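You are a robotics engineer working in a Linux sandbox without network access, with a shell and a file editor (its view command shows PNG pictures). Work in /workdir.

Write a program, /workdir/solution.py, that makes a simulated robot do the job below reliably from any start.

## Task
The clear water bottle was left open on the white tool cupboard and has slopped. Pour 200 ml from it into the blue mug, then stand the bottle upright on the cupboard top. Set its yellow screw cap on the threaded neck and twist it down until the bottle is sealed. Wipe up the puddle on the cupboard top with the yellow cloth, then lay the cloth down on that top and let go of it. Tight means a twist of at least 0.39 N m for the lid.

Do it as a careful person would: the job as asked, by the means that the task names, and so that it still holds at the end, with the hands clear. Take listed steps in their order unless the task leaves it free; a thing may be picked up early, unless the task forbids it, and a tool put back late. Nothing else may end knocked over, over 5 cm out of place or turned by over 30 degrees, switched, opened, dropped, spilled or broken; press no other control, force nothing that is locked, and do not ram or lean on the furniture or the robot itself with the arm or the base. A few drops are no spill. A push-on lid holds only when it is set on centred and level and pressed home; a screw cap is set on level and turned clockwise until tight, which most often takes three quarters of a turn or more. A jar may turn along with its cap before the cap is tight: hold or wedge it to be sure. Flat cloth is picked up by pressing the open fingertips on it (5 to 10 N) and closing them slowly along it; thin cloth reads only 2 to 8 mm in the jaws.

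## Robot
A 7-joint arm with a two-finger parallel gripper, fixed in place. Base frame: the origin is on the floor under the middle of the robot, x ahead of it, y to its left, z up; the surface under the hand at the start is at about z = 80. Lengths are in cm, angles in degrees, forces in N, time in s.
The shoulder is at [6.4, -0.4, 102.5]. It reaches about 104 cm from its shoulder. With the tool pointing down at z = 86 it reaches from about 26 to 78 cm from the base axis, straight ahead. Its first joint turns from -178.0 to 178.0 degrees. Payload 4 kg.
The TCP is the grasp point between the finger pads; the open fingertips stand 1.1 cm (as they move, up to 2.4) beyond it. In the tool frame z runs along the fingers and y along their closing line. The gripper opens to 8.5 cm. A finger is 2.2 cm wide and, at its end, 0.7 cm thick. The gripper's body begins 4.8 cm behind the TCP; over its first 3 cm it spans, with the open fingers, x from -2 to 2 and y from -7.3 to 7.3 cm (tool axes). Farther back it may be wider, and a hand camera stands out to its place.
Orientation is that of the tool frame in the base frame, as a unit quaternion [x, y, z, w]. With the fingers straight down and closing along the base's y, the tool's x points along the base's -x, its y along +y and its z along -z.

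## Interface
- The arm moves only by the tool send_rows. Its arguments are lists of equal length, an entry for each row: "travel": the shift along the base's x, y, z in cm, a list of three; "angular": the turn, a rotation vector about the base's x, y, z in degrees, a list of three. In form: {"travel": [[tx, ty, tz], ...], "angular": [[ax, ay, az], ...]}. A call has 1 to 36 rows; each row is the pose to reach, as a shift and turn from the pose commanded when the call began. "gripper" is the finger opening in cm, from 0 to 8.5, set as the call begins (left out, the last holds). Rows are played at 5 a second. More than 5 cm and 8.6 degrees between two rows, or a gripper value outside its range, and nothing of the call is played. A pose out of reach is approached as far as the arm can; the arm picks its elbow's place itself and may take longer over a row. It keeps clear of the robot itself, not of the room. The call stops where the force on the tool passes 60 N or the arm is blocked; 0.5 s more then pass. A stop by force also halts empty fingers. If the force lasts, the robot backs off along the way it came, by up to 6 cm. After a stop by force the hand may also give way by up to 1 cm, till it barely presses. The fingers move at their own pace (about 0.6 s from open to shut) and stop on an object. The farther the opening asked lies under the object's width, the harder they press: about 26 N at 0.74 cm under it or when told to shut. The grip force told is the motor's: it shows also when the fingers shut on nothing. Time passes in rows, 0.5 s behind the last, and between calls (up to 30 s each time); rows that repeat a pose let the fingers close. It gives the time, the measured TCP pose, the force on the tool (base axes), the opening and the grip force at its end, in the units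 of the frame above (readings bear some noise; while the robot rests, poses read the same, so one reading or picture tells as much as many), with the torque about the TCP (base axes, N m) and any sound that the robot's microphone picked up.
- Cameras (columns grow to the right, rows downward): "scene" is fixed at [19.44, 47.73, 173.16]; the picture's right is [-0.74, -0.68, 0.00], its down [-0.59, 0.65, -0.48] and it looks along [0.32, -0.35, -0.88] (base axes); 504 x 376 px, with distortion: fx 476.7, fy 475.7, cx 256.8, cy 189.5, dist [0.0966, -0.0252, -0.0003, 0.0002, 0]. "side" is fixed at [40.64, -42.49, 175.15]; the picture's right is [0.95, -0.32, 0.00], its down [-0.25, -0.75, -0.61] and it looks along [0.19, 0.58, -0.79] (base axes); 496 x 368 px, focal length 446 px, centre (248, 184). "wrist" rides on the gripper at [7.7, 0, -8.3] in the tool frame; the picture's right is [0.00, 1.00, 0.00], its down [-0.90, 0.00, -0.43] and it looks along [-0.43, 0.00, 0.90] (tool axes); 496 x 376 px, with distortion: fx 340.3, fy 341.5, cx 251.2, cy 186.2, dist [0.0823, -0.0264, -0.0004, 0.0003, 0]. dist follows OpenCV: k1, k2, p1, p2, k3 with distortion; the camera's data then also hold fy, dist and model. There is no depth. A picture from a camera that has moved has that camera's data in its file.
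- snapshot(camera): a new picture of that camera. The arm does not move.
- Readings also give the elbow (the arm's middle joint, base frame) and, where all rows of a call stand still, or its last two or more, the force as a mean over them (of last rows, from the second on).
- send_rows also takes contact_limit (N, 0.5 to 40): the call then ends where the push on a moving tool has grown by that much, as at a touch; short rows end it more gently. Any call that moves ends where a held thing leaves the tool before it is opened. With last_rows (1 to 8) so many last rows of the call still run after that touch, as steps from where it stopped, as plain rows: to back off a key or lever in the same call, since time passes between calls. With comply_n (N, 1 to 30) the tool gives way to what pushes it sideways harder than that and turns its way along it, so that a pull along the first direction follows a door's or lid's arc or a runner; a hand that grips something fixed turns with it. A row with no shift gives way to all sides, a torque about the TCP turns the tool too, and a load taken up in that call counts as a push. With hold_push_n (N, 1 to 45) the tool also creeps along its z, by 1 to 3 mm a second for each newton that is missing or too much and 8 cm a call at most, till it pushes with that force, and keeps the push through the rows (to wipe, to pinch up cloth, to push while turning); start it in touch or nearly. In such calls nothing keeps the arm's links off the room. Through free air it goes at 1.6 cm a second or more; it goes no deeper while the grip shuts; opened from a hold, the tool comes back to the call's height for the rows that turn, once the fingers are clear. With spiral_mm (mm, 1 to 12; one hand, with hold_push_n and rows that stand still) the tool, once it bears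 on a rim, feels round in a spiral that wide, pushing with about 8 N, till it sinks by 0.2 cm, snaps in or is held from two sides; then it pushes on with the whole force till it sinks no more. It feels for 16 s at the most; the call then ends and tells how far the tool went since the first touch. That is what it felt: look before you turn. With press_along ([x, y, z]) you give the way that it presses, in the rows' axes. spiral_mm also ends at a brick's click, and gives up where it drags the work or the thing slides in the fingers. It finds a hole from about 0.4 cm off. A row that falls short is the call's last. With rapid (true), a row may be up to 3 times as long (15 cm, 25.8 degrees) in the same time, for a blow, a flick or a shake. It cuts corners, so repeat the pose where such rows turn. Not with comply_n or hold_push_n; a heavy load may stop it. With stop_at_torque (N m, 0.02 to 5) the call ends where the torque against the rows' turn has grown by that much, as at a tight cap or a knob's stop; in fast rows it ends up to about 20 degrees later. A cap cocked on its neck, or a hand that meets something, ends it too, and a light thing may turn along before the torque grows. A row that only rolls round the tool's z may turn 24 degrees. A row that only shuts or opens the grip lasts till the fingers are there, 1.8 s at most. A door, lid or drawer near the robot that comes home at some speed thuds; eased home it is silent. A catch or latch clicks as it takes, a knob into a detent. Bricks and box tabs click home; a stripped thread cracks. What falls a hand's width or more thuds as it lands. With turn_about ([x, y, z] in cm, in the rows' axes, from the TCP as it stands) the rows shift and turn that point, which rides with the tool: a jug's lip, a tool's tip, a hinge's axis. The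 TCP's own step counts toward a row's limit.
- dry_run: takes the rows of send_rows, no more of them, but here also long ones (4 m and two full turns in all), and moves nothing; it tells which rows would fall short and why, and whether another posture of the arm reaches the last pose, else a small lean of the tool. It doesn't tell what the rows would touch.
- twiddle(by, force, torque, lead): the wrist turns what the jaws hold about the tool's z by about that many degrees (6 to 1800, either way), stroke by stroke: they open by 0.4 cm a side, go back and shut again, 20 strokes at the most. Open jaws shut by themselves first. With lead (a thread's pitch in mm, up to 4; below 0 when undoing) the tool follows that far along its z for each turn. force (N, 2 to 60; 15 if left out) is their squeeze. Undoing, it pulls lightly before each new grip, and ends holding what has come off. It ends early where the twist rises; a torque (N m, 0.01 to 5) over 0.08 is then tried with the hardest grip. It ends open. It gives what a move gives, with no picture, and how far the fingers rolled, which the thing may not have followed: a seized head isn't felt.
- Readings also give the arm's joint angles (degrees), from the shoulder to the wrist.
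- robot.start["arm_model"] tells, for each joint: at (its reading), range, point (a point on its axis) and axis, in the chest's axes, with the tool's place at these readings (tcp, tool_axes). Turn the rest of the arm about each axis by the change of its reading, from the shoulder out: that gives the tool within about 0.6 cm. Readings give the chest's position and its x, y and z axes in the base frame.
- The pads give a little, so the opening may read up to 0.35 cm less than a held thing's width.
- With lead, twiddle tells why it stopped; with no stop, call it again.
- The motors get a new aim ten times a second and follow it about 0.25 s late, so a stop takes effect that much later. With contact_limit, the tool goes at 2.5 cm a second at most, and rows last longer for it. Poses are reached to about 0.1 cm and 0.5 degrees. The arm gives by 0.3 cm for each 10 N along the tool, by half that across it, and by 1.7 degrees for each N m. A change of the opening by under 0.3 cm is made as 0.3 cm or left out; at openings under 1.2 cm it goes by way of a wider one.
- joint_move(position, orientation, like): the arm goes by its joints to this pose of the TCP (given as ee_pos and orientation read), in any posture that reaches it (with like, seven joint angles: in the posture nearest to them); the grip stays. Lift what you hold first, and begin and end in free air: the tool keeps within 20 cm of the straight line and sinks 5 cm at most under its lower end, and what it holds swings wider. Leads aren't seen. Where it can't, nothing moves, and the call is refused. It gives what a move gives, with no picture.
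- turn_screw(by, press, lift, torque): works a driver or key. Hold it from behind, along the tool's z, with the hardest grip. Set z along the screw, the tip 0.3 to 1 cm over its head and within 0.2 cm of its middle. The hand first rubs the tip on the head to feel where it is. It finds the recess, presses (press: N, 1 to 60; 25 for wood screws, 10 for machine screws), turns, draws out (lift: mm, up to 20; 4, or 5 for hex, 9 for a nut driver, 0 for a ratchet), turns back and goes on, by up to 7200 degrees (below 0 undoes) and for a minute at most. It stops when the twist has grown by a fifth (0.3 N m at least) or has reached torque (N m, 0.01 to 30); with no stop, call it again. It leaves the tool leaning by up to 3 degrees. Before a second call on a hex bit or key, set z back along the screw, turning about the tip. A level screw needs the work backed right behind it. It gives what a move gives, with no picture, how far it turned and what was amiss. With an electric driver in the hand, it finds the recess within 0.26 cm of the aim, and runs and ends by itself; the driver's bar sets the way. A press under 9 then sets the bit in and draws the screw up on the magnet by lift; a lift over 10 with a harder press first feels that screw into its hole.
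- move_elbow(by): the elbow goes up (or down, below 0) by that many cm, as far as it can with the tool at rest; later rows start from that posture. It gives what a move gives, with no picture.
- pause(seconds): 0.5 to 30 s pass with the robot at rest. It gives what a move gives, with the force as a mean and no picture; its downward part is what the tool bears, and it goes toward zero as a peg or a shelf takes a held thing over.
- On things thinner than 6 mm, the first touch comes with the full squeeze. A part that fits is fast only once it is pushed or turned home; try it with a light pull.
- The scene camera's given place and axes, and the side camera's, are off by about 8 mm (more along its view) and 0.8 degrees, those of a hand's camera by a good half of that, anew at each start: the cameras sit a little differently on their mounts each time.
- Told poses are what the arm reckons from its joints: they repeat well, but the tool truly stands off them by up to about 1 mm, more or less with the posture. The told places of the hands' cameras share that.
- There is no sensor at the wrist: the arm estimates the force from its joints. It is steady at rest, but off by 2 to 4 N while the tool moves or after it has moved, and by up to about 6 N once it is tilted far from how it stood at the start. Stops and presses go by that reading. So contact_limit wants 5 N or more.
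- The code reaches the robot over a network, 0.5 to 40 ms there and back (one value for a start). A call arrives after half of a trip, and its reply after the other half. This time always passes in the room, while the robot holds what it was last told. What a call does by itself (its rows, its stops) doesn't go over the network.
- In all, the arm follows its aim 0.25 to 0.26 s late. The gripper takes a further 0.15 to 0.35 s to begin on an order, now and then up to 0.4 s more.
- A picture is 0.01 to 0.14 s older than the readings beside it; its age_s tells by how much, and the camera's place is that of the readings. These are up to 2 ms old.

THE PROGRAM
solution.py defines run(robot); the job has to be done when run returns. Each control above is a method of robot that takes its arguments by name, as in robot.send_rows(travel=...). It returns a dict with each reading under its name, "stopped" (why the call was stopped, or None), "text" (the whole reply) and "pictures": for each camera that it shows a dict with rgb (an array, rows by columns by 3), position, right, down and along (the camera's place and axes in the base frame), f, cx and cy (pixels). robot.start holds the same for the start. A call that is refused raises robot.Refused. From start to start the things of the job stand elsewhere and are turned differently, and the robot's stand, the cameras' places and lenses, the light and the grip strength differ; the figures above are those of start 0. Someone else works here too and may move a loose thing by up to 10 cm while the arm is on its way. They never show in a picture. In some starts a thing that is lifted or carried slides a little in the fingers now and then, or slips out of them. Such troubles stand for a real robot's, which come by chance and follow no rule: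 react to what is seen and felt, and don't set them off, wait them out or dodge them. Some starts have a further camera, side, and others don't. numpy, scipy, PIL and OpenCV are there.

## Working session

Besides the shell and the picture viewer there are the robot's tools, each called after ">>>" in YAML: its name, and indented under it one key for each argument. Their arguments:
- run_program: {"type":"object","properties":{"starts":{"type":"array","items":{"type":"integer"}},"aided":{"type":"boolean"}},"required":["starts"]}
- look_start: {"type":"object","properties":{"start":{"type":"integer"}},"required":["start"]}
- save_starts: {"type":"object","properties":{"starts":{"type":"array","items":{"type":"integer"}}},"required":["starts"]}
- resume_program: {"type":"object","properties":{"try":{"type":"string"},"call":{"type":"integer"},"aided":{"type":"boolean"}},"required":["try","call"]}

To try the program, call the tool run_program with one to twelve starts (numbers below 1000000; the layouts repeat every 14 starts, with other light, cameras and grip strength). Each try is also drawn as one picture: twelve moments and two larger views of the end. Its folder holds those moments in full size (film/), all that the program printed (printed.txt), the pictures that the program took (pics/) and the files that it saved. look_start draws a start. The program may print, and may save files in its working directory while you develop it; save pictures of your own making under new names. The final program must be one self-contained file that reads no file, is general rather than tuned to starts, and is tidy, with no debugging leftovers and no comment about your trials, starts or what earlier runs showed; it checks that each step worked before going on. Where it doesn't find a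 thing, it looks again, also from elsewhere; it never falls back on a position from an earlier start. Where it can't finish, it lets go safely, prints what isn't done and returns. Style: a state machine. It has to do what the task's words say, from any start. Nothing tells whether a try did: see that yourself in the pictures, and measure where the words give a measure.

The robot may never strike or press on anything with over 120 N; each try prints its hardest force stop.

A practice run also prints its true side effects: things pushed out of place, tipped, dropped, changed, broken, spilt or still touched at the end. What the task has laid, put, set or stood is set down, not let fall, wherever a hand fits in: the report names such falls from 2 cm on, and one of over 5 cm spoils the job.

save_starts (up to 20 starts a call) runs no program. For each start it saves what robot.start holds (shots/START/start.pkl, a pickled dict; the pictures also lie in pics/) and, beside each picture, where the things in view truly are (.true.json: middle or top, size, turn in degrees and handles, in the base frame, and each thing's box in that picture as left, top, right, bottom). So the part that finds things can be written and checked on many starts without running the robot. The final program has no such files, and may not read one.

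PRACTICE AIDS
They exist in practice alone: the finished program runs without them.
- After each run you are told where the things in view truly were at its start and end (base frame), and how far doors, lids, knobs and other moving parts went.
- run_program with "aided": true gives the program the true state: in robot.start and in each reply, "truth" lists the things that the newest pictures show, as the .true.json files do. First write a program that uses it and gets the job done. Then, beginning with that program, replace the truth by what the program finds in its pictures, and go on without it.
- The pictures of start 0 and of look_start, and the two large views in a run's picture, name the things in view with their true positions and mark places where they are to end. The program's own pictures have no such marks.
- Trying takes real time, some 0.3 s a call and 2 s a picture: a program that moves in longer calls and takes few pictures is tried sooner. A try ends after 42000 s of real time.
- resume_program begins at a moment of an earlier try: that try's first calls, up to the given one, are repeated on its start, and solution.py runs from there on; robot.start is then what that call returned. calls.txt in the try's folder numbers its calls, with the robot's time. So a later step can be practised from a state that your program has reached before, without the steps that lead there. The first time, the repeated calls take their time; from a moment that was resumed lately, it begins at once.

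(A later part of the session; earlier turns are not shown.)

>>> run_program:
  starts: [0]
  aided: true

```text
start 0: the program crashed; ended at 25 s after 16 calls; force stops 0; side effects: cleaning cloth is still touched; cleaning cloth was laid on the spill, not wiped over it; picture: runs/024_start0/film.png
truly, at the start (base frame, cm): water bottle middle [65.1, 31.9, 90.6], turned 70.0 degrees; mug middle [52.3, 46.0, 84.7], turned -53.0 degrees; tool cupboard top top [64.8, 11.0, 80.0], turned -45.0 degrees; microfibre cloth middle [42.5, 23.0, 80.3], its own corners [[58.9, 22.7, 80.5], [43.4, 38.9, 80.3], [27.0, 23.4, 80.4], [42.4, 7.2, 80.3]], 100% lying open
truly, at the end (base frame, cm): water bottle middle [65.1, 31.9, 90.6], turned 70.0 degrees; mug middle [52.3, 46.0, 84.7], turned -53.0 degrees; tool cupboard top top [64.8, 11.0, 80.0], turned -45.0 degrees; microfibre cloth middle [60.2, 2.3, 92.7], its own corners [[65.7, 1.5, 85.9], [60.2, 6.8, 85.0], [54.9, 3.6, 86.9], [59.9, -1.1, 85.0]], 24% lying open; top left parts cabinet drawer middle [72.5, 18.2, 103.4], slid to 0.0 (shut 0.0, open 12.5); lid middle [58.7, 10.6, 80.6], turned 135.0 degrees; middle left parts cabinet drawer middle [72.5, 18.2, 93.7], slid to 0.0 (shut 0.0, open 12.5); top second parts cabinet drawer middle [79.4, 11.3, 103.4], slid to 0.0 (shut 0.0, open 12.5); middle second parts cabinet drawer middle [79.4, 11.3, 93.7], slid to 0.0 (shut 0.0, open 12.5); bottom left parts cabinet drawer middle [72.5, 18.2, 84.0], slid to 0.0 (shut 0.0, open 12.5); top third parts cabinet drawer middle [86.2, 4.4, 103.4], slid to 0.0 (shut 0.0, open 12.5); bottom second parts cabinet drawer middle [79.4, 11.3, 84.0], slid to 0.0 (shut 0.0, open 12.5); masking tape middle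 [72.8, -12.0, 81.2], turned 135.0 degrees; middle third parts cabinet drawer middle [86.2, 4.4, 93.7], slid to 0.0 (shut 0.0, open 12.5); washer middle [78.6, 8.8, 81.3], turned -110.0 degrees; angle bracket middle [86.3, 4.5, 93.9], turned -135.0 degrees
truly, parts that move: middle left parts cabinet drawer slides from 0 (shut) to 125 (open) mm: 0 at the start, 0 to 0 on the way, 0 at the end; bottom left parts cabinet drawer slides from 0 (shut) to 125 (open) mm: 0 at the start, 0 to 0 on the way, 0 at the end; top left parts cabinet drawer slides from 0 (shut) to 125 (open) mm: 0 at the start, 0 to 0 on the way, 0 at the end; middle second parts cabinet drawer slides from 0 (shut) to 125 (open) mm: 0 at the start, 0 to 0 on the way, 0 at the end; bottom second parts cabinet drawer slides from 0 (shut) to 125 (open) mm: 0 at the start, 0 to 0 on the way, 0 at the end; top second parts cabinet drawer slides from 0 (shut) to 125 (open) mm: 0 at the start, 0 to 0 on the way, 0 at the end; left tool cupboard door turns from 0 (shut) to 108 (open) degrees: 0 at the start, 0 to 0 on the way, 0 at the end; top third parts cabinet drawer slides from 0 (shut) to 125 (open) mm: 0 at the start, 0 to 0 on the way, 0 at the end
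j t 2.6 p [42.55 22.92 91.97] F [ 1.   1.9 -0.9] T [-0.32  0.09 -0.02] w 8.52 0.1 q [ 30.1  24.5  -2.6 100.2   1.4  55.5 161.5] None 
STOPPED stopped in row 7: the force on the tool changed by as much as was asked; the commanded pose now lies on the row's line, as far along as the tool got
touch p [-24.28  -7.25   2.15] F [-0.8 -0.7  0.2] w 6.53 cloth [-24.25  -7.28   0.3 ] 80.5 1.0 [[-12, 4, 0], [-35, 5, 0], [-35, -18, 0], [-13, -19, 0]] stopped in row 7: the force on the tool 
5.2 5.23 [0.37 0.24 6.31] 82.35
3.9 3.79 [0.49 1.05 7.95] 82.55
2.6 2.59 [0.45 2.17 7.38] 82.66
1.3 1.27 [-0.38  0.26  6.98] 82.71
0 0.53 [0.69 0.65 6.89] 82.7
pinched p [-24.2   -7.16   2.7 ] F [0.69 0.65 6.89] w 0.53 cloth [-23.97  -7.28   0.8 ] 83.1 0.79 [[-11, 2, 0], [-33, 2, 0], [-36, -17, 0], [-14, -15, 0]] 
up6 p [-24.21  -7.31   8.26] F [ 1.4  0.3 -1.8] w 0.53 cloth [-24.04  -7.5    3.1 ] 88.2 0.58 [[-13, 1, 0], [-31, 1, 0], [-34, -17, 0], [-16, -14, 0]] 
up20 p [-24.23  -7.33  20.02] F [ 0.7  0.9 -1.5] w 0.53 cloth [-24.32  -7.64  13.  ] 100.0 0.22 [[-18, -6, 6], [-24, -4, 5], [-32, -11, 8], [-24, -11, 5]] 
SHORT t 24.9 p [60.34  2.2  99.9 ] F [ 0.8  1.  -0.8] T [-0.21  0.24 -0.02] w 0.48 25.9 q [ -25.    72.5 -113.1   66.3   81.7  117.4  175. ] None 
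Traceback (most recent call last):
  File "/workdir/dev/exp15.py", line 10, in run
    q=c.P(8.5,-9.5); a.go(q+20*Z-3*c.u,down(-180),step=2); cl(a,'over'); a.snap('side'); a.go(q+4.5*Z-3*c.u,step=1.5); a.go(a.p-4*Z,step=.2,contact_limit=5); cl(a,'down')
                     ~~~~^^^^^^^^^^^^^^^^^^^^^^^^^^^^^^^^
  File "/workdir/dev/lib.py", line 35, in go
    if not r['stopped'] and 'hold_push_n' not in k and np.linalg.norm(s.p-p)>2: s.say('SHORT'); raise RuntimeError('fell short')
                                                                                                ^^^^^^^^^^^^^^^^^^^^^^^^^^^^^^^^
RuntimeError: fell short
```

```bash
cd /workdir; ls; ls dev runs; cat solution.py; cat dev/lib.py
```

```text
dev
pics
runs
shots
solution.py
start0
view
dev:
__pycache__
corner.py
exp1.py
exp10.py
exp11.py
exp12.py
exp13.py
exp14.py
exp15.py
exp2.py
exp3.py
exp4.py
exp5.py
exp6.py
exp7.py
exp8.py
exp9.py
k1.py
lay.py
lib.py
m1.py
mont.py
sheet.py

runs:
002_start0
003_start0
004_start0
005_start0
006_start0
007_start0
008_start0
009_start0
010_start0
011_start0
012_start0
013_start0
014_start0
015_start0
016_start0
017_start0
017_start1
017_start14
017_start2
017_start28
017_start3
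017_start4
017_start5
017_start6
017_start7
017_start8
017_start9
018_start0
019_start0
020_start0
021_start0
022_start14
022_start3
022_start4
022_start7
023_start0
024_start0
import sys
sys.path.insert(0,'/workdir/dev')
from exp15 import run
import time, numpy as np, cv2, pickle, json, os
from scipy.spatial.transform import Rotation as Rot
np.set_printoptions(precision=2, suppress=True, linewidth=200)
def unit(v): v=np.asarray(v,float); return v/np.linalg.norm(v)
def rot(axis,deg): return Rot.from_rotvec(unit(axis)*np.radians(deg)).as_matrix()
def rotvec(R): return np.degrees(Rot.from_matrix(R).as_rotvec())
def frame(z,x):
    z=unit(z); x=unit(np.asarray(x,float)-z*np.dot(x,z)); return np.column_stack([x,np.cross(z,x),z])
Z=np.array([0,0,1.])
class Arm:
    def __init__(s,robot):
        s.n=0; s.t0=time.time(); s.r=robot; s.take(robot.start); s.truth={}
        s.see(robot.start)
    def see(s,r):
        for t in r.get('truth',[]): s.truth[t['name']]=t
    def take(s,r):
        s.last=r; s.n+=1
        if s.n>300 or time.time()-s.t0>1200: raise RuntimeError('experiment budget used up')
        if 'ee_pos' in r:
            s.p=np.array(r['ee_pos'],float); s.R=Rot.from_quat(r['orientation']).as_matrix()
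            s.q=np.array(r['joint angles']); s.F=np.array(r.get('mean force',r['force'])); s.T=np.array(r['wrist_torque']); s.w=r['grip_width']; s.t=r['time']
        if hasattr(s,'truth'): s.see(r)
        return r
    def rows(s,poses,**k):
        p0,R0=s.p.copy(),s.R.copy()
        return s.take(s.r.send_rows(travel=[list(map(float,p-p0)) for p,R in poses],angular=[list(map(float,rotvec(R@R0.T))) for p,R in poses],**k))
    def go(s,p=None,R=None,step=3.0,astep=7,hold=0,**k):
        p=s.p.copy() if p is None else np.array(p,float); R=s.R.copy() if R is None else R
        for attempt in range(3):
            rv=rotvec(R@s.R.T); n=int(max(1,np.ceil(np.linalg.norm(p-s.p)/step),np.ceil(np.linalg.norm(rv)/astep)))
            ps=[(s.p+(p-s.p)*i/n,Rot.from_rotvec(np.radians(rv)*i/n).as_matrix()@s.R) for i in range(1,n+1)]+[(p,R)]*hold
            r=s.rows(ps[:36],**k)
            if r['stopped']: print('STOPPED',r['stopped'])
            if len(ps)<=36 or r['stopped']: break
        if not r['stopped'] and 'hold_push_n' not in k and np.linalg.norm(s.p-p)>2: s.say('SHORT'); raise RuntimeError('fell short')
        return r
    def grip(s,w,n=3): return s.rows([(s.p,s.R)]*n,gripper=w)
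    def pause(s,t): return s.take(s.r.pause(seconds=t))
    def snap(s,c='wrist'):
        r=s.r.snapshot(camera=c); s.see(r); return r['pictures'][c]
    def say(s,tag=''):
        print(tag,'t',s.t,'p',s.p,'F',s.F,'T',s.T,'w',s.w,s.last.get('grasp_force'),'q',s.q,s.last.get('stopped'),s.last.get('sound',''))
class Cup:
    def __init__(s,t):
        s.o=np.array(t['top'],float); s.R=rot(Z,t['yaw']); s.u=s.R[:,0]; s.v=s.R[:,1]
    def P(s,u,v,h=0): return s.o+s.R@np.array([u,v,h],float)
    def D(s,u,v,h=0): return s.R@np.array([u,v,h],float)
    def L(s,p): return s.R.T@(np.array(p,float)-s.o)
CAM=np.array([7.7,0,-8.3]); CAMA=unit([-0.43,0,0.9])
def campose(eye,target,up):
    "tool pose that puts the wrist camera at eye looking at target; picture's up near `up`"
    a=unit(np.array(target,float)-eye); C=frame(a,up); Ct=frame(CAMA,[0.9,0,0.43]); R=C@Ct.T
    return np.array(eye,float)-R@CAM,R

class Kin:
    def __init__(s,start):
        m=start['arm_model']; C=np.array(start['chest position']); A=np.array(start['chest axes']).T
        s.q0=np.array(m['at']); s.lim=np.array(m['range'])
        s.pt=np.array(m['point'])@A.T+C; s.ax=np.array(m['axis'])@A.T; s.ax/=np.linalg.norm(s.ax,axis=1)[:,None]
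        s.tcp=A@np.array(m['tcp'])+C; s.T=A@np.array(m['tool_axes']).T
    def fk(s,q):
        R=np.eye(3); t=np.zeros(3); pts=[]; axs=[]
        for i in range(7):
            p=R@s.pt[i]+t; a=R@s.ax[i]; pts.append(p); axs.append(a)
            Q=Rot.from_rotvec(a*np.radians(q[i]-s.q0[i])).as_matrix()
            R=Q@R; t=Q@(t-p)+p
        return R@s.tcp+t,R@s.T,np.array(pts),np.array(axs)
    def ik(s,p,R,q,pref=None,it=60):
        q=np.array(q,float)
        for k in range(it):
            p1,R1,pts,axs=s.fk(q)
            e=np.r_[p-p1,20*np.radians(rotvec(R@R1.T))]
            J=np.vstack([np.cross(axs,p1-pts).T,20*axs.T])
            Ji=J.T@np.linalg.inv(J@J.T+4*np.eye(6))
            d=Ji@e
            if pref is not None and k<it-15:
                n=np.linalg.svd(J)[2][-1]; d=d+n*n[2]*np.radians(pref-q[2])*0.5
            d=np.degrees(d); d*=min(1,15/max(1e-9,np.abs(d).max()))
            q=np.clip(q+d,s.lim[:,0]+2,s.lim[:,1]-2)
            if np.abs(d).max()<0.02: break
        p1,R1,_,_=s.fk(q)
        return q,np.linalg.norm(p-p1)+np.linalg.norm(rotvec(R@R1.T))/3
def jmove(a,p,R,like=None):
    k={} if like is None else dict(like=[float(x) for x in like])
    return a.take(a.r.joint_move(position=[float(x) for x in p],orientation=[float(x) for x in Rot.from_matrix(R).as_quat()],**k))
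def side(c,phi,pitch=0):
    d=c.D(np.sin(np.radians(phi)),np.cos(np.radians(phi)))
    return frame(d*np.cos(np.radians(pitch))-Z*np.sin(np.radians(pitch)),Z*np.cos(np.radians(pitch))+d*np.sin(np.radians(pitch)))

class Cam:
    def __init__(s,d):
        s.rgb=d.get('rgb'); s.p=np.array(d['position'],float); s.R=np.column_stack([d['right'],d['down'],d['along']]).astype(float)
        s.K=np.array([[d['f'],0,d['cx']],[0,d.get('fy',d['f']),d['cy']],[0,0,1.]]); s.D=np.array(d.get('dist',[0]*5),float)
    def proj(s,P):
        P=np.asarray(P,float); X=(P.reshape(-1,3)-s.p)@s.R; x=X[:,:2]/X[:,2:]; r2=(x**2).sum(1,keepdims=True); k1,k2,p1,p2,k3=s.D
        y=x*(1+k1*r2+k2*r2**2+k3*r2**3); xy=x[:,0]*x[:,1]
        y[:,0]+=2*p1*xy+p2*(r2[:,0]+2*x[:,0]**2); y[:,1]+=p1*(r2[:,0]+2*x[:,1]**2)+2*p2*xy
        return (y*[s.K[0,0],s.K[1,1]]+s.K[:2,2]).reshape(P.shape[:-1]+(2,))
    def rays(s,uv):
        x=cv2.undistortPoints(np.asarray(uv,float).reshape(-1,1,2),s.K,s.D).reshape(-1,2)
        d=np.c_[x,np.ones(len(x))]@s.R.T; return d/np.linalg.norm(d,axis=1)[:,None]
    def onz(s,uv,z):
        d=s.rays(uv); return s.p+d*((z-s.p[2])/d[:,2:])
def loadpic(f):
    f=f.replace('.png',''); d=json.load(open(f+'.json')); d['rgb']=cv2.imread(f+'.png')[...,::-1].copy(); return Cam(d)
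def circle(c,r,n=72):
    t=np.linspace(0,2*np.pi,n,endpoint=False); return np.array(c,float)+r*np.c_[np.cos(t),np.sin(t),0*t]
def zoom(cam,box,sc,curves=(),grid=False):
    x0,y0,x1,y1=box; im=cv2.resize(cam.rgb[y0:y1,x0:x1],None,fx=sc,fy=sc,interpolation=cv2.INTER_CUBIC).copy()
    for P,col in curves:
        for u,v in (cam.proj(P) if np.shape(P)[-1]==3 else P):
            cv2.circle(im,(int(round((u-x0+.5)*sc-.5)),int(round((v-y0+.5)*sc-.5))),1,col,-1)
    if grid:
        for x in range((x0//10+1)*10,x1,10): cv2.line(im,(int((x-x0+.5)*sc),0),(int((x-x0+.5)*sc),8),(255,0,0)); cv2.putText(im,str(x),(int((x-x0)*sc)-10,20),0,0.35,(255,0,0))
        for y in range((y0//10+1)*10,y1,10): cv2.line(im,(0,int((y-y0+.5)*sc)),(8,int((y-y0+.5)*sc)),(255,0,0)); cv2.putText(im,str(y),(10,int((y-y0+.5)*sc)+4),0,0.35,(255,0,0))
    return im
def save(name,*ims):
    h=max(i.shape[0] for i in ims); cv2.imwrite('/workdir/view/'+name+'.png',np.hstack([np.pad(i,((0,h-i.shape[0]),(0,4),(0,0))) for i in ims])[...,::-1])

PZ=[0.3,0.9,13.8,15.1,17,18.6,19.2,21.3]; PR=[2.5,2.95,2.95,2.48,1.78,1.2,1.1,1.08]
def held(th,head=0,PZ=PZ,PR=PR):
    z=np.linspace(PZ[0],PZ[-1],420); r=np.interp(z,PZ,PR); t=np.radians(th)
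    lvl=PZ[-1]*np.cos(t)-PR[-1]*np.sin(t)+head
    x=np.clip((lvl-z*np.cos(t))/np.sin(t)/r,-1,1)
    return np.sum(r*r*(np.pi-np.arccos(x)+x*np.sqrt(1-x*x)))*(z[1]-z[0])
def upvol(h):
    z=np.linspace(PZ[0],h,400); return np.sum(np.pi*np.interp(z,PZ,PR)**2)*(z[1]-z[0])

def seeds(k,p,R):
    W=p-30.95*R[:,2]-k.pt[1]; q1=np.degrees(np.arctan2(W[1],W[0])); d=np.linalg.norm(W)
    q4=np.arccos(np.clip((d*d-42.08**2-31.43**2)/(2*42.08*31.43),-1,1))
    q2=np.degrees(np.arccos(W[2]/d)-np.arctan2(31.43*np.sin(q4),42.08+31.43*np.cos(q4)))
    q=np.array([q1,q2,0,np.degrees(q4),0,0,0]); _,R0,_,ax=k.fk(q)
    A=frame(-ax[4],np.cross(ax[5],-ax[4])); e=Rot.from_matrix(A.T@R@R0.T@A).as_euler('ZYZ',degrees=True)
    s7=np.sign(np.dot(ax[6],-ax[4]))
    w=lambda x:(x+180)%360-180
    return [np.r_[q[:4],w(-e[0]),e[1],w(s7*e[2])],np.r_[q[:4],w(180-e[0]),-e[1],w(s7*e[2]+180)]]
def ikup(k,p,R):
    out=[k.ik(p,R,q,0,30) for q in seeds(k,p,R)]
    return min(out,key=lambda o:o[1]*100+abs(o[0][4])+abs(o[0][6])*0.5)
```

```bash
cd /workdir; cat dev/exp15.py; echo ------; cat dev/exp1.py; echo ------; cat dev/exp2.py
```

```text
from exp3 import *
def cl(a,tag,cam='scene'):
    a.snap(cam); t=a.truth['microfibre cloth']; print(tag,'p',c.L(a.p),'F',a.F,'w',a.w,'cloth',c.L(t['centre']),t.get('top_z'),t.get('lies_open'),[list(np.round(c.L(p)).astype(int).tolist()) for p in t.get('own_corners',[])],(a.last['stopped'] or '')[:40])
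def run(robot):
    a=Arm(robot); R=down(-150); p=c.P(-24.2,-7.3)
    jgo(a,p+12*Z,R); a.go(p+3*Z,gripper=6.5); a.go(p,step=.2,contact_limit=5); cl(a,'touch')
    a.rows([(a.p,a.R)]*5,hold_push_n=7)
    for w in (5.2,3.9,2.6,1.3,0): a.rows([(a.p,a.R)]*4,hold_push_n=7,gripper=w); print(w,a.w,a.F,a.p[2])
    cl(a,'pinched','wrist'); a.go(a.p+6*Z,step=1); cl(a,'up6','wrist'); a.go(p+20*Z,step=2); cl(a,'up20')
    q=c.P(8.5,-9.5); a.go(q+20*Z-3*c.u,down(-180),step=2); cl(a,'over'); a.snap('side'); a.go(q+4.5*Z-3*c.u,step=1.5); a.go(a.p-4*Z,step=.2,contact_limit=5); cl(a,'down')
    z=a.p[2]; a.rows([(a.p,a.R)]*5,hold_push_n=6); z=a.p[2]
    a.rows([(np.r_[(q+(-3+.5*i)*c.u)[:2],z],a.R) for i in range(1,17)],hold_push_n=6); cl(a,'stroke','side')
    a.go(a.p+19*Z,step=2); a.go(p+20*Z,step=2); cl(a,'back'); a.snap('side')
    a.go(p+3*Z,step=1.5); a.go(a.p-3*Z,step=.2,contact_limit=5); a.grip(6,4); a.go(a.p+15*Z); cl(a,'laid'); a.snap()
    a.go(*campose(c.P(6,-20,32),q,c.v)); a.snap()
------
from lib import *
B=np.array([65.1,31.9,90.6]); M=np.array([51.16,47.52,80]); c=Cup({'top':[64.8,11,80],'yaw':-45}); b=c.L(B); m=c.L(M)
from sheet import load
k=Kin(load(0))
R0=side(c,0,10); hg=9.5; p=B.copy(); p[2]=80+hg
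e=c.D(-np.cos(np.radians(15)),np.sin(np.radians(15))); n=np.cross(Z,e)
def pose(th,off=0.0,dz=0):
    Q=rot(n,th)
    lip=M*[1,1,0]-e*np.interp(th,[0,60,75,90],[11,2.0,off,off])+Z*(dz+np.interp(th,[0,30,60,75,82,90],[103.3,101,95.5,92.8,91.8,91.0]))
    return lip-Q@(Z*(21.3-hg)+e*1.1),Q@R0
def jgo(a,p,R,seed=None):
    q,er=ikup(k,p,R); assert er<0.1,(q,er); jmove(a,p,R,q); a.say('j')
def start(a):
    jgo(a,p-8*c.v+16*Z,R0,[30,40,0,120,0,-70,0])
    a.go(p-8*c.v+3*Z,R0); a.say('pre')
    a.go(p,step=1.5); a.say('at')
    a.grip(5.3,5); a.say('grip'); a.snap()
    a.go(p+2*Z,step=1); a.say('lift')
    a.go(*pose(0),step=1.5); a.say('0')
    a.rows([pose(t) for t in np.arange(2,71,2)]); a.say('70'); a.pause(2)
def finish(a):
    a.go(p+2*Z,R0,step=1.5); a.go(p-0.3*Z,step=.3,contact_limit=5); a.say('down'); a.grip(8.5,5)
    a.go(p-8*c.v+3*Z); a.snap(); a.go(p-8*c.v+16*Z)
    jgo(a,*campose(c.P(m[0],m[1]-7,36),c.P(m[0],m[1],5),c.v),[40,20,0,100,0,30,0]); a.snap()
    a.go(*campose(c.P(m[0]+3,m[1]-12,34),c.P(m[0]+3,m[1]-5,0),c.v)); a.snap()
def run(robot):
    a=Arm(robot); start(a)
    a.rows([pose(t,1.0) for t in (74,78,82,85,88,89)]); a.say('89')
    for i in range(6): a.pause(0.5); print('   ',a.t,a.F,a.T); a.snap('scene') if i<2 else 0
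    a.rows([pose(t,1.0) for t in (85,80,75,70)]); a.say('70')
    a.rows([pose(t) for t in np.arange(66,-1,-3)]); a.say('up')
    finish(a)
------
from exp1 import *
L=np.array([58.7,10.6,80])
def down(yaw): # camera side of the tool points along yaw (deg from +v towards +u)
    return frame(-Z,c.D(np.sin(np.radians(yaw)),np.cos(np.radians(yaw))))
def tr(a,*names):
    for nm in names:
        t=a.truth.get(nm); print('    ',nm,t and {k:t[k] for k in t if k not in('name','size')})
def run(robot):
    a=Arm(robot)
    R=down(-90)
    jgo(a,L+27*Z-6*c.v,R); a.snap()
    a.go(L+6*Z,gripper=5.0); a.snap(); a.go(L+2.6*Z,step=1); a.say('at'); a.snap()
    a.grip(2.6,4); a.say('grip'); a.snap()
    a.go(L+6*Z,step=1); a.go(L+26*Z-4*c.v-8*c.u); a.snap(); tr(a,'lid','water bottle')
    b=np.array([58.5,30.2,80])
    a.go(b+26*Z); a.snap(); a.go(b+24.3*Z,step=1); a.snap(); tr(a,'lid','water bottle'); a.say('over')
    a.go(b+22*Z,step=.15,contact_limit=6); a.say('touch'); a.snap(); tr(a,'lid','water bottle')
```

```bash
cd /workdir; sed -i 's/R=down(-150)/R=down(-90)/; s/down(-180)/down(-90)/' dev/exp15.py; cat dev/exp3.py; echo -----; cat dev/exp12.py; echo ----; cat dev/exp11.py; echo; cat dev/sheet.py; cat dev/mont.py; nproc; free -g; python3 -c "import cv2,scipy,numpy;print(cv2.__version__,scipy.__version__,numpy.__version__)"
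```

```text
from exp2 import *
def turn(a,deg,step=10,**k):
    n=int(np.ceil(abs(deg)/step)); return a.rows([(a.p,rot(-Z,deg*i/n)@a.R) for i in range(1,n+1)]+[(a.p,rot(-Z,deg)@a.R)]*2,**k)
def rep(a,tag):
    a.snap(); t=a.truth; l,b=t['lid'],t['water bottle']
    print(tag,'z',a.p[2],'F',a.F,'Tz',a.T[2],'w',a.w,'q7',a.q[6],'| lid',l['yaw'],l['foot_top_z'],'bottle',b['yaw'],b['centre'],b['tilt'],'rel',(b['yaw']-l['yaw']+66)%360,(a.last['stopped'] or '')[:60],a.last.get('sound',''))
def unload(a):
    for i in range(4):
        if a.F[2]<3: break
        a.rows([(a.p+Z*0.05*a.F[2],a.R)]*3); print('   unload',a.p[2],a.F[2])
def run(robot):
    a=Arm(robot)
    a.grip(0,4)
    a.rows([(a.p,a.R)]*6,hold_push_n=8)
    turn(a,60,hold_push_n=8); rep(a,'turn')
    for i in range(2):
        unload(a); z=a.p[2]
        a.grip(4.2,3); turn(a,-110,20); print('open at',a.p[2]); a.go(np.r_[a.p[:2],z]); a.grip(0,4)
        a.rows([(a.p,a.R)]*6,hold_push_n=8)
        if i==0: turn(a,110,hold_push_n=8); rep(a,'turn')
    for f in (15,25,35,45):
        a.rows([(a.p,a.R)]*14,hold_push_n=f); rep(a,'push %d'%f)
        for j in range(3 if f<45 else 6):
            turn(a,25 if f==15 else 8,4,hold_push_n=f); rep(a,'   turn')
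-----
from exp11 import *
def ang(a,name,al):
    y=np.radians(a.truth[name]['yaw']); h=np.array([np.cos(y),np.sin(y),0]); ax=unit(np.array(a.truth['lid']['centre'])-a.truth['water bottle']['centre'])
    x=h-Z*(h@ax)/ax[2]; x=a.R.T@x; return np.degrees(np.arctan2(x[1],x[0]))
def run(robot):
    a=Arm(robot); unload(a); unload(a)
    a.grip(4.4,3); turn(a,-70,20); a.go(np.r_[58.6,30.1,102.8],down(-155),astep=8); a.grip(0,5); rep(a,'grip')
    d=head(-135); o=np.r_[58.6,30.1,80]+2.5*d; n=np.cross(Z,d); p0,R0=a.p,a.R
    a.rows([turn_about(p0,R0,o,rot(n,2.5*i)) for i in range(1,17)]); pt=a.p
    a.go(a.p-d*17,step=.5,contact_limit=12); N=24
    a.rows([(a.p,a.R)]*12,hold_push_n=N); rep(a,'push'); R1=a.R; l0=ang(a,'lid',40); b0=ang(a,'water bottle',40)
    for j in range(14):
        a.rows([(a.p,rot(a.R[:,2],1*i)@a.R) for i in range(1,6)],hold_push_n=N); T=-a.T@a.R[:,2]; a.snap()
        l=(ang(a,'lid',40)-l0+180)%360-180; b=(ang(a,'water bottle',40)-b0+180)%360-180
        print('%.1f T %.2f F %s w %.2f padslip %.1f rel+ %.1f tilt %d'%(rotvec(a.R@R1.T)@a.R[:,2],T,np.round(a.F@a.R,1),a.w,-l,l-b,a.truth['lid']['tilt']),np.round(a.R.T@(a.truth['lid']['centre']-a.p),1))
    unload(a,-a.R[:,2]); a.go(pt,step=.7); p0,R0=a.p,a.R
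    a.rows([turn_about(p0,R0,o,rot(n,-2.5*i)) for i in range(1,17)]); rep(a,'upright'); a.grip(4.6,4); a.go(a.p+4*Z); a.pause(2); rep(a,'open')
----
from exp8 import *
def rep(a,tag):
    a.snap(); t=a.truth; l,b=t['lid'],t['water bottle']
    print(tag,'F',np.round(c.R.T@a.F,1),'Tt %.2f'%(-a.T@a.R[:,2]),'w',a.w,'| cap in tool',np.round(a.R.T@(l['centre']-a.p),1),'bot',np.round(c.L(b['centre']),1),b['tilt'],'rel',(b['yaw']-l['yaw']+66)%360,(a.last['stopped'] or '')[:40],a.last.get('sound',''))
def run(robot):
    a=Arm(robot); unload(a); unload(a)
    a.grip(4.4,3); turn(a,-70,20); a.go(np.r_[58.6,30.1,102.95],down(-145),astep=8); a.grip(0,5); rep(a,'grip')
    d=head(-135); o=np.r_[58.6,30.1,80]+2.5*d; n=np.cross(Z,d); p0,R0=a.p,a.R
    a.rows([turn_about(p0,R0,o,rot(n,2.5*i)) for i in range(1,17)]); rep(a,'tilted'); print(a.q); pt=a.p
    a.go(a.p-d*17,step=.5,contact_limit=12); rep(a,'slid %.1f'%np.linalg.norm(a.p-pt)); print(a.q)
    for N in (18,24):
        a.rows([(a.p,a.R)]*12,hold_push_n=N); rep(a,'push')
        for j in range(2):
            a.rows([(a.p,rot(a.R[:,2],2*i)@a.R) for i in range(1,7)],hold_push_n=N); T=[-a.T@a.R[:,2]]
            for i in range(2): a.pause(2); T.append(-a.T@a.R[:,2])
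            rep(a,'  twist %s'%np.round(T,2))
    a.snap('scene'); unload(a,-a.R[:,2]); a.go(pt,step=.7); rep(a,'back'); p0,R0=a.p,a.R
    a.rows([turn_about(p0,R0,o,rot(n,-2.5*i)) for i in range(1,17)]); rep(a,'upright'); a.grip(4.6,4); rep(a,'open')

import pickle, json, numpy as np, cv2, sys
def load(s):
    return pickle.load(open(f'/workdir/shots/{s}/start.pkl','rb'))
def truth(s):
    out={}
    for c in ('scene','wrist','side'):
        try: t=json.load(open(f'/workdir/shots/{s}/pics/000_{c}.true.json'))
        except Exception: continue
        for th in t['things']: out.setdefault(th['name'],th)
    return out
if __name__=='__main__':
  for s in range(20):
    d=load(s); t=truth(s)
    print(s,d['ee_pos'],d['orientation'],d['chest position'],list(d['pictures']), np.round(d['pictures']['scene']['position']))
    for n,th in t.items(): print('    ',n,{k:v for k,v in th.items() if k not in('name','box','own_corners')})
  for g in range(0,20,4):
    rows=[]
    for s in range(g,g+4):
        d=load(s); ims=[]
        for c in ('scene','wrist','side'):
            im=np.zeros((400,520,3),np.uint8)
            if c in d['pictures']:
                r=d['pictures'][c]['rgb']; im[:min(400,r.shape[0]),:min(520,r.shape[1])]=r[:400,:520]
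            cv2.putText(im,f'{s} {c}',(5,20),0,0.6,(255,0,0),2)
            ims.append(im)
        rows.append(np.hstack(ims))
    cv2.imwrite(f'/workdir/view/sheet{g}.png',np.vstack(rows)[...,::-1])
import sys, cv2, numpy as np, glob
# mont.py out scale cols files...
out,sc,cols=sys.argv[1],float(sys.argv[2]),int(sys.argv[3]); fs=sys.argv[4:]
ims=[]
for f in fs:
    im=cv2.imread(f); c=np.zeros((376,504,3),np.uint8); c[:min(376,im.shape[0]),:min(504,im.shape[1])]=im[:376,:504]
    c=cv2.resize(c,None,fx=sc,fy=sc,interpolation=cv2.INTER_CUBIC if sc>1 else cv2.INTER_AREA)
    p=f.split('/'); cv2.putText(c,(p[-3][:12]+' ' if len(p)>2 else '')+p[-1][:-4],(4,14),0,0.45,(0,0,255),1); ims.append(c)
while len(ims)%cols: ims.append(np.zeros_like(ims[0]))
cv2.imwrite('/workdir/view/'+out+'.png',np.vstack([np.hstack(ims[i:i+cols]) for i in range(0,len(ims),cols)]))
2
               total        used        free      shared  buff/cache   available
Mem:               3           0           3           0           0           3
Swap:              0           0           0
4.12.0 1.16.1 2.3.5
```

>>> run_program:
  starts: [0]
  aided: true

```text
start 0: the program ran to its end; ended at 53 s after 36 calls; force stops 0; side effects: cleaning cloth was laid on the spill, not wiped over it; picture: runs/025_start0/film.png
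truly, at the start (base frame, cm): water bottle middle [65.1, 31.9, 90.6], turned 70.0 degrees; mug middle [52.3, 46.0, 84.7], turned -53.0 degrees; tool cupboard top top [64.8, 11.0, 80.0], turned -45.0 degrees; microfibre cloth middle [42.5, 23.0, 80.3], its own corners [[58.9, 22.7, 80.5], [43.4, 38.9, 80.3], [27.0, 23.4, 80.4], [42.4, 7.2, 80.3]], 100% lying open
truly, at the end (base frame, cm): water bottle middle [65.1, 31.9, 90.6], turned 70.0 degrees; mug middle [52.3, 46.0, 84.7], turned -53.0 degrees; tool cupboard top top [64.8, 11.0, 80.0], turned -45.0 degrees; microfibre cloth middle [43.7, 25.2, 81.8], its own corners [[48.4, 25.1, 80.4], [39.0, 26.3, 80.3], [33.7, 25.7, 80.3], [44.6, 20.8, 80.5]], 33% lying open; masking tape middle [73.8, -13.3, 81.2], turned 135.0 degrees; lid middle [58.7, 10.6, 80.6], turned 135.0 degrees; top second parts cabinet drawer middle [79.4, 11.3, 103.4], slid to 0.0 (shut 0.0, open 12.5); top left parts cabinet drawer middle [72.5, 18.2, 103.4], slid to 0.0 (shut 0.0, open 12.5); middle second parts cabinet drawer middle [79.4, 11.3, 93.7], slid to 0.0 (shut 0.0, open 12.5); middle left parts cabinet drawer middle [72.5, 18.2, 93.7], slid to 0.0 (shut 0.0, open 12.5); top third parts cabinet drawer middle [86.2, 4.4, 103.4], slid to 0.0 (shut 0.0, open 12.5); middle third parts cabinet drawer middle [86.2, 4.4, 93.7], slid to 0.0 (shut 0.0, open 12.5); nut middle [71.7, 15.6, 81.6], turned -110.0 degrees; washer middle [78.6, 8.8, 81.3], turned -110.0 degrees; bottom second parts cabinet drawer middle [79.4, 11.3, 84.0], slid to 0.0 (shut 0.0, open 12.5); bottom left parts cabinet drawer middle [72.5, 18.2, 84.0], slid to 0.0 (shut 0.0, open 12.5)
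truly, parts that move: middle left parts cabinet drawer slides from 0 (shut) to 125 (open) mm: 0 at the start, 0 to 0 on the way, 0 at the end; bottom left parts cabinet drawer slides from 0 (shut) to 125 (open) mm: 0 at the start, 0 to 0 on the way, 0 at the end; top left parts cabinet drawer slides from 0 (shut) to 125 (open) mm: 0 at the start, 0 to 0 on the way, 0 at the end; middle second parts cabinet drawer slides from 0 (shut) to 125 (open) mm: 0 at the start, 0 to 0 on the way, 0 at the end; bottom second parts cabinet drawer slides from 0 (shut) to 125 (open) mm: 0 at the start, 0 to 0 on the way, 0 at the end; top second parts cabinet drawer slides from 0 (shut) to 125 (open) mm: 0 at the start, 0 to 0 on the way, 0 at the end; left tool cupboard door turns from 0 (shut) to 108 (open) degrees: 0 at the start, 0 to 0 on the way, 0 at the end; top third parts cabinet drawer slides from 0 (shut) to 125 (open) mm: 0 at the start, 0 to 0 on the way, 0 at the end
j t 2.6 p [42.55 22.96 91.98] F [ 1.5  1.6 -2.1] T [-0.3   0.13 -0.06] w 8.52 0.1 q [ 31.6  24.4  -0.5 100.3   0.2  55.4 102.9] None 
STOPPED stopped in row 7: the force on the tool changed by as much as was asked; the commanded pose now lies on the row's line, as far along as the tool got
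touch p [-24.23  -7.28   2.17] F [-1.1  0.3 -0.5] w 6.53 cloth [-24.25  -7.28   0.3 ] 80.5 1.0 [[-12, 4, 0], [-35, 5, 0], [-36, -18, 0], [-13, -19, 0]] stopped in row 7: the force on the tool 
5.2 5.16 [-0.72 -0.46  7.33] 82.36
3.9 3.84 [1.19 0.34 7.54] 82.54
2.6 2.57 [0.69 1.36 7.72] 82.67
1.3 1.25 [ 1.37 -0.94  6.86] 82.72
0 0.72 [0.89 1.95 7.4 ] 82.72
pinched p [-24.15  -7.23   2.72] F [0.89 1.95 7.4 ] w 0.72 cloth [-24.11  -7.     0.6 ] 83.3 0.8 [[-15, 4, 0], [-33, 4, 0], [-34, -16, 0], [-14, -16, 0]] 
up6 p [-24.15  -7.33   8.4 ] F [ 1.  -0.3 -2.2] w 0.72 cloth [-24.18  -6.93   2.9 ] 87.5 0.55 [[-14, 0, 0], [-33, 1, 0], [-36, -12, 0], [-13, -13, 0]] 
up20 p [-24.23  -7.35  20.05] F [-0.5 -1.3 -1.8] w 0.72 cloth [-24.54  -7.42  12.9 ] 99.1 0.21 [[-19, -5, 5], [-28, -9, 5], [-32, -8, 7], [-22, -11, 6]] 
over p [ 5.53 -9.4  19.93] F [0.7 1.6 0.4] w 0.72 cloth [ 5.37 -9.62 12.8 ] 99.0 0.21 [[11, -7, 5], [1, -11, 5], [-2, -10, 7], [9, -14, 6]] 
STOPPED stopped in row 4: the force on the tool changed by as much as was asked; the commanded pose now lies on the row's line, as far along as the tool got
down p [ 5.49 -9.47  4.33] F [1.3 0.  3.1] w 0.72 cloth [ 5.02 -9.55  1.5 ] 84.6 0.3 [[11, -8, 0], [1, -11, 0], [-4, -14, 0], [10, -14, 0]] stopped in row 4: the force on the tool 
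stroke p [13.24 -9.38  4.07] F [-2.2  4.6  6.7] w 0.72 cloth [11.95 -9.55  1.4 ] 83.8 0.28 [[16, -7, 0], [7, -11, 0], [4, -15, 0], [16, -15, 0]] 
back p [-24.15  -7.3   20.04] F [ 1.2 -1.2 -1.2] w 0.72 cloth [-24.54  -7.14  12.8 ] 99.1 0.21 [[-21, -4, 6], [-28, -8, 5], [-30, -7, 7], [-22, -10, 6]] 
STOPPED stopped in row 3: the force on the tool changed by as much as was asked; the commanded pose now lies on the row's line, as far along as the tool got
laid p [-24.2   -7.33  18.57] F [ 0.6  1.4 -0.7] w 6.05 cloth [-24.96  -4.88   1.8 ] 85.3 0.33 [[-22, -2, 0], [-29, -7, 0], [-32, -12, 0], [-21, -7, 0]]
```

```bash
cd /workdir; ls runs/025_start0 runs/025_start0/pics; python3 dev/mont.py a 1 3 $(ls runs/025_start0/pics/*.png | tail -12)
```

```text
runs/025_start0:
calls.txt
film
film.png
pics
printed.txt
solution.py

runs/025_start0/pics:
000_scene.json
000_scene.png
000_side.json
000_side.png
000_wrist.json
000_wrist.png
005_scene.json
005_scene.png
014_wrist.json
014_wrist.png
016_wrist.json
016_wrist.png
018_scene.json
018_scene.png
020_scene.json
020_scene.png
021_side.json
021_side.png
024_scene.json
024_scene.png
028_side.json
028_side.png
032_scene.json
032_scene.png
033_side.json
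033_side.png
039_scene.json
039_scene.png
040_wrist.json
040_wrist.png
042_wrist.json
042_wrist.png
```

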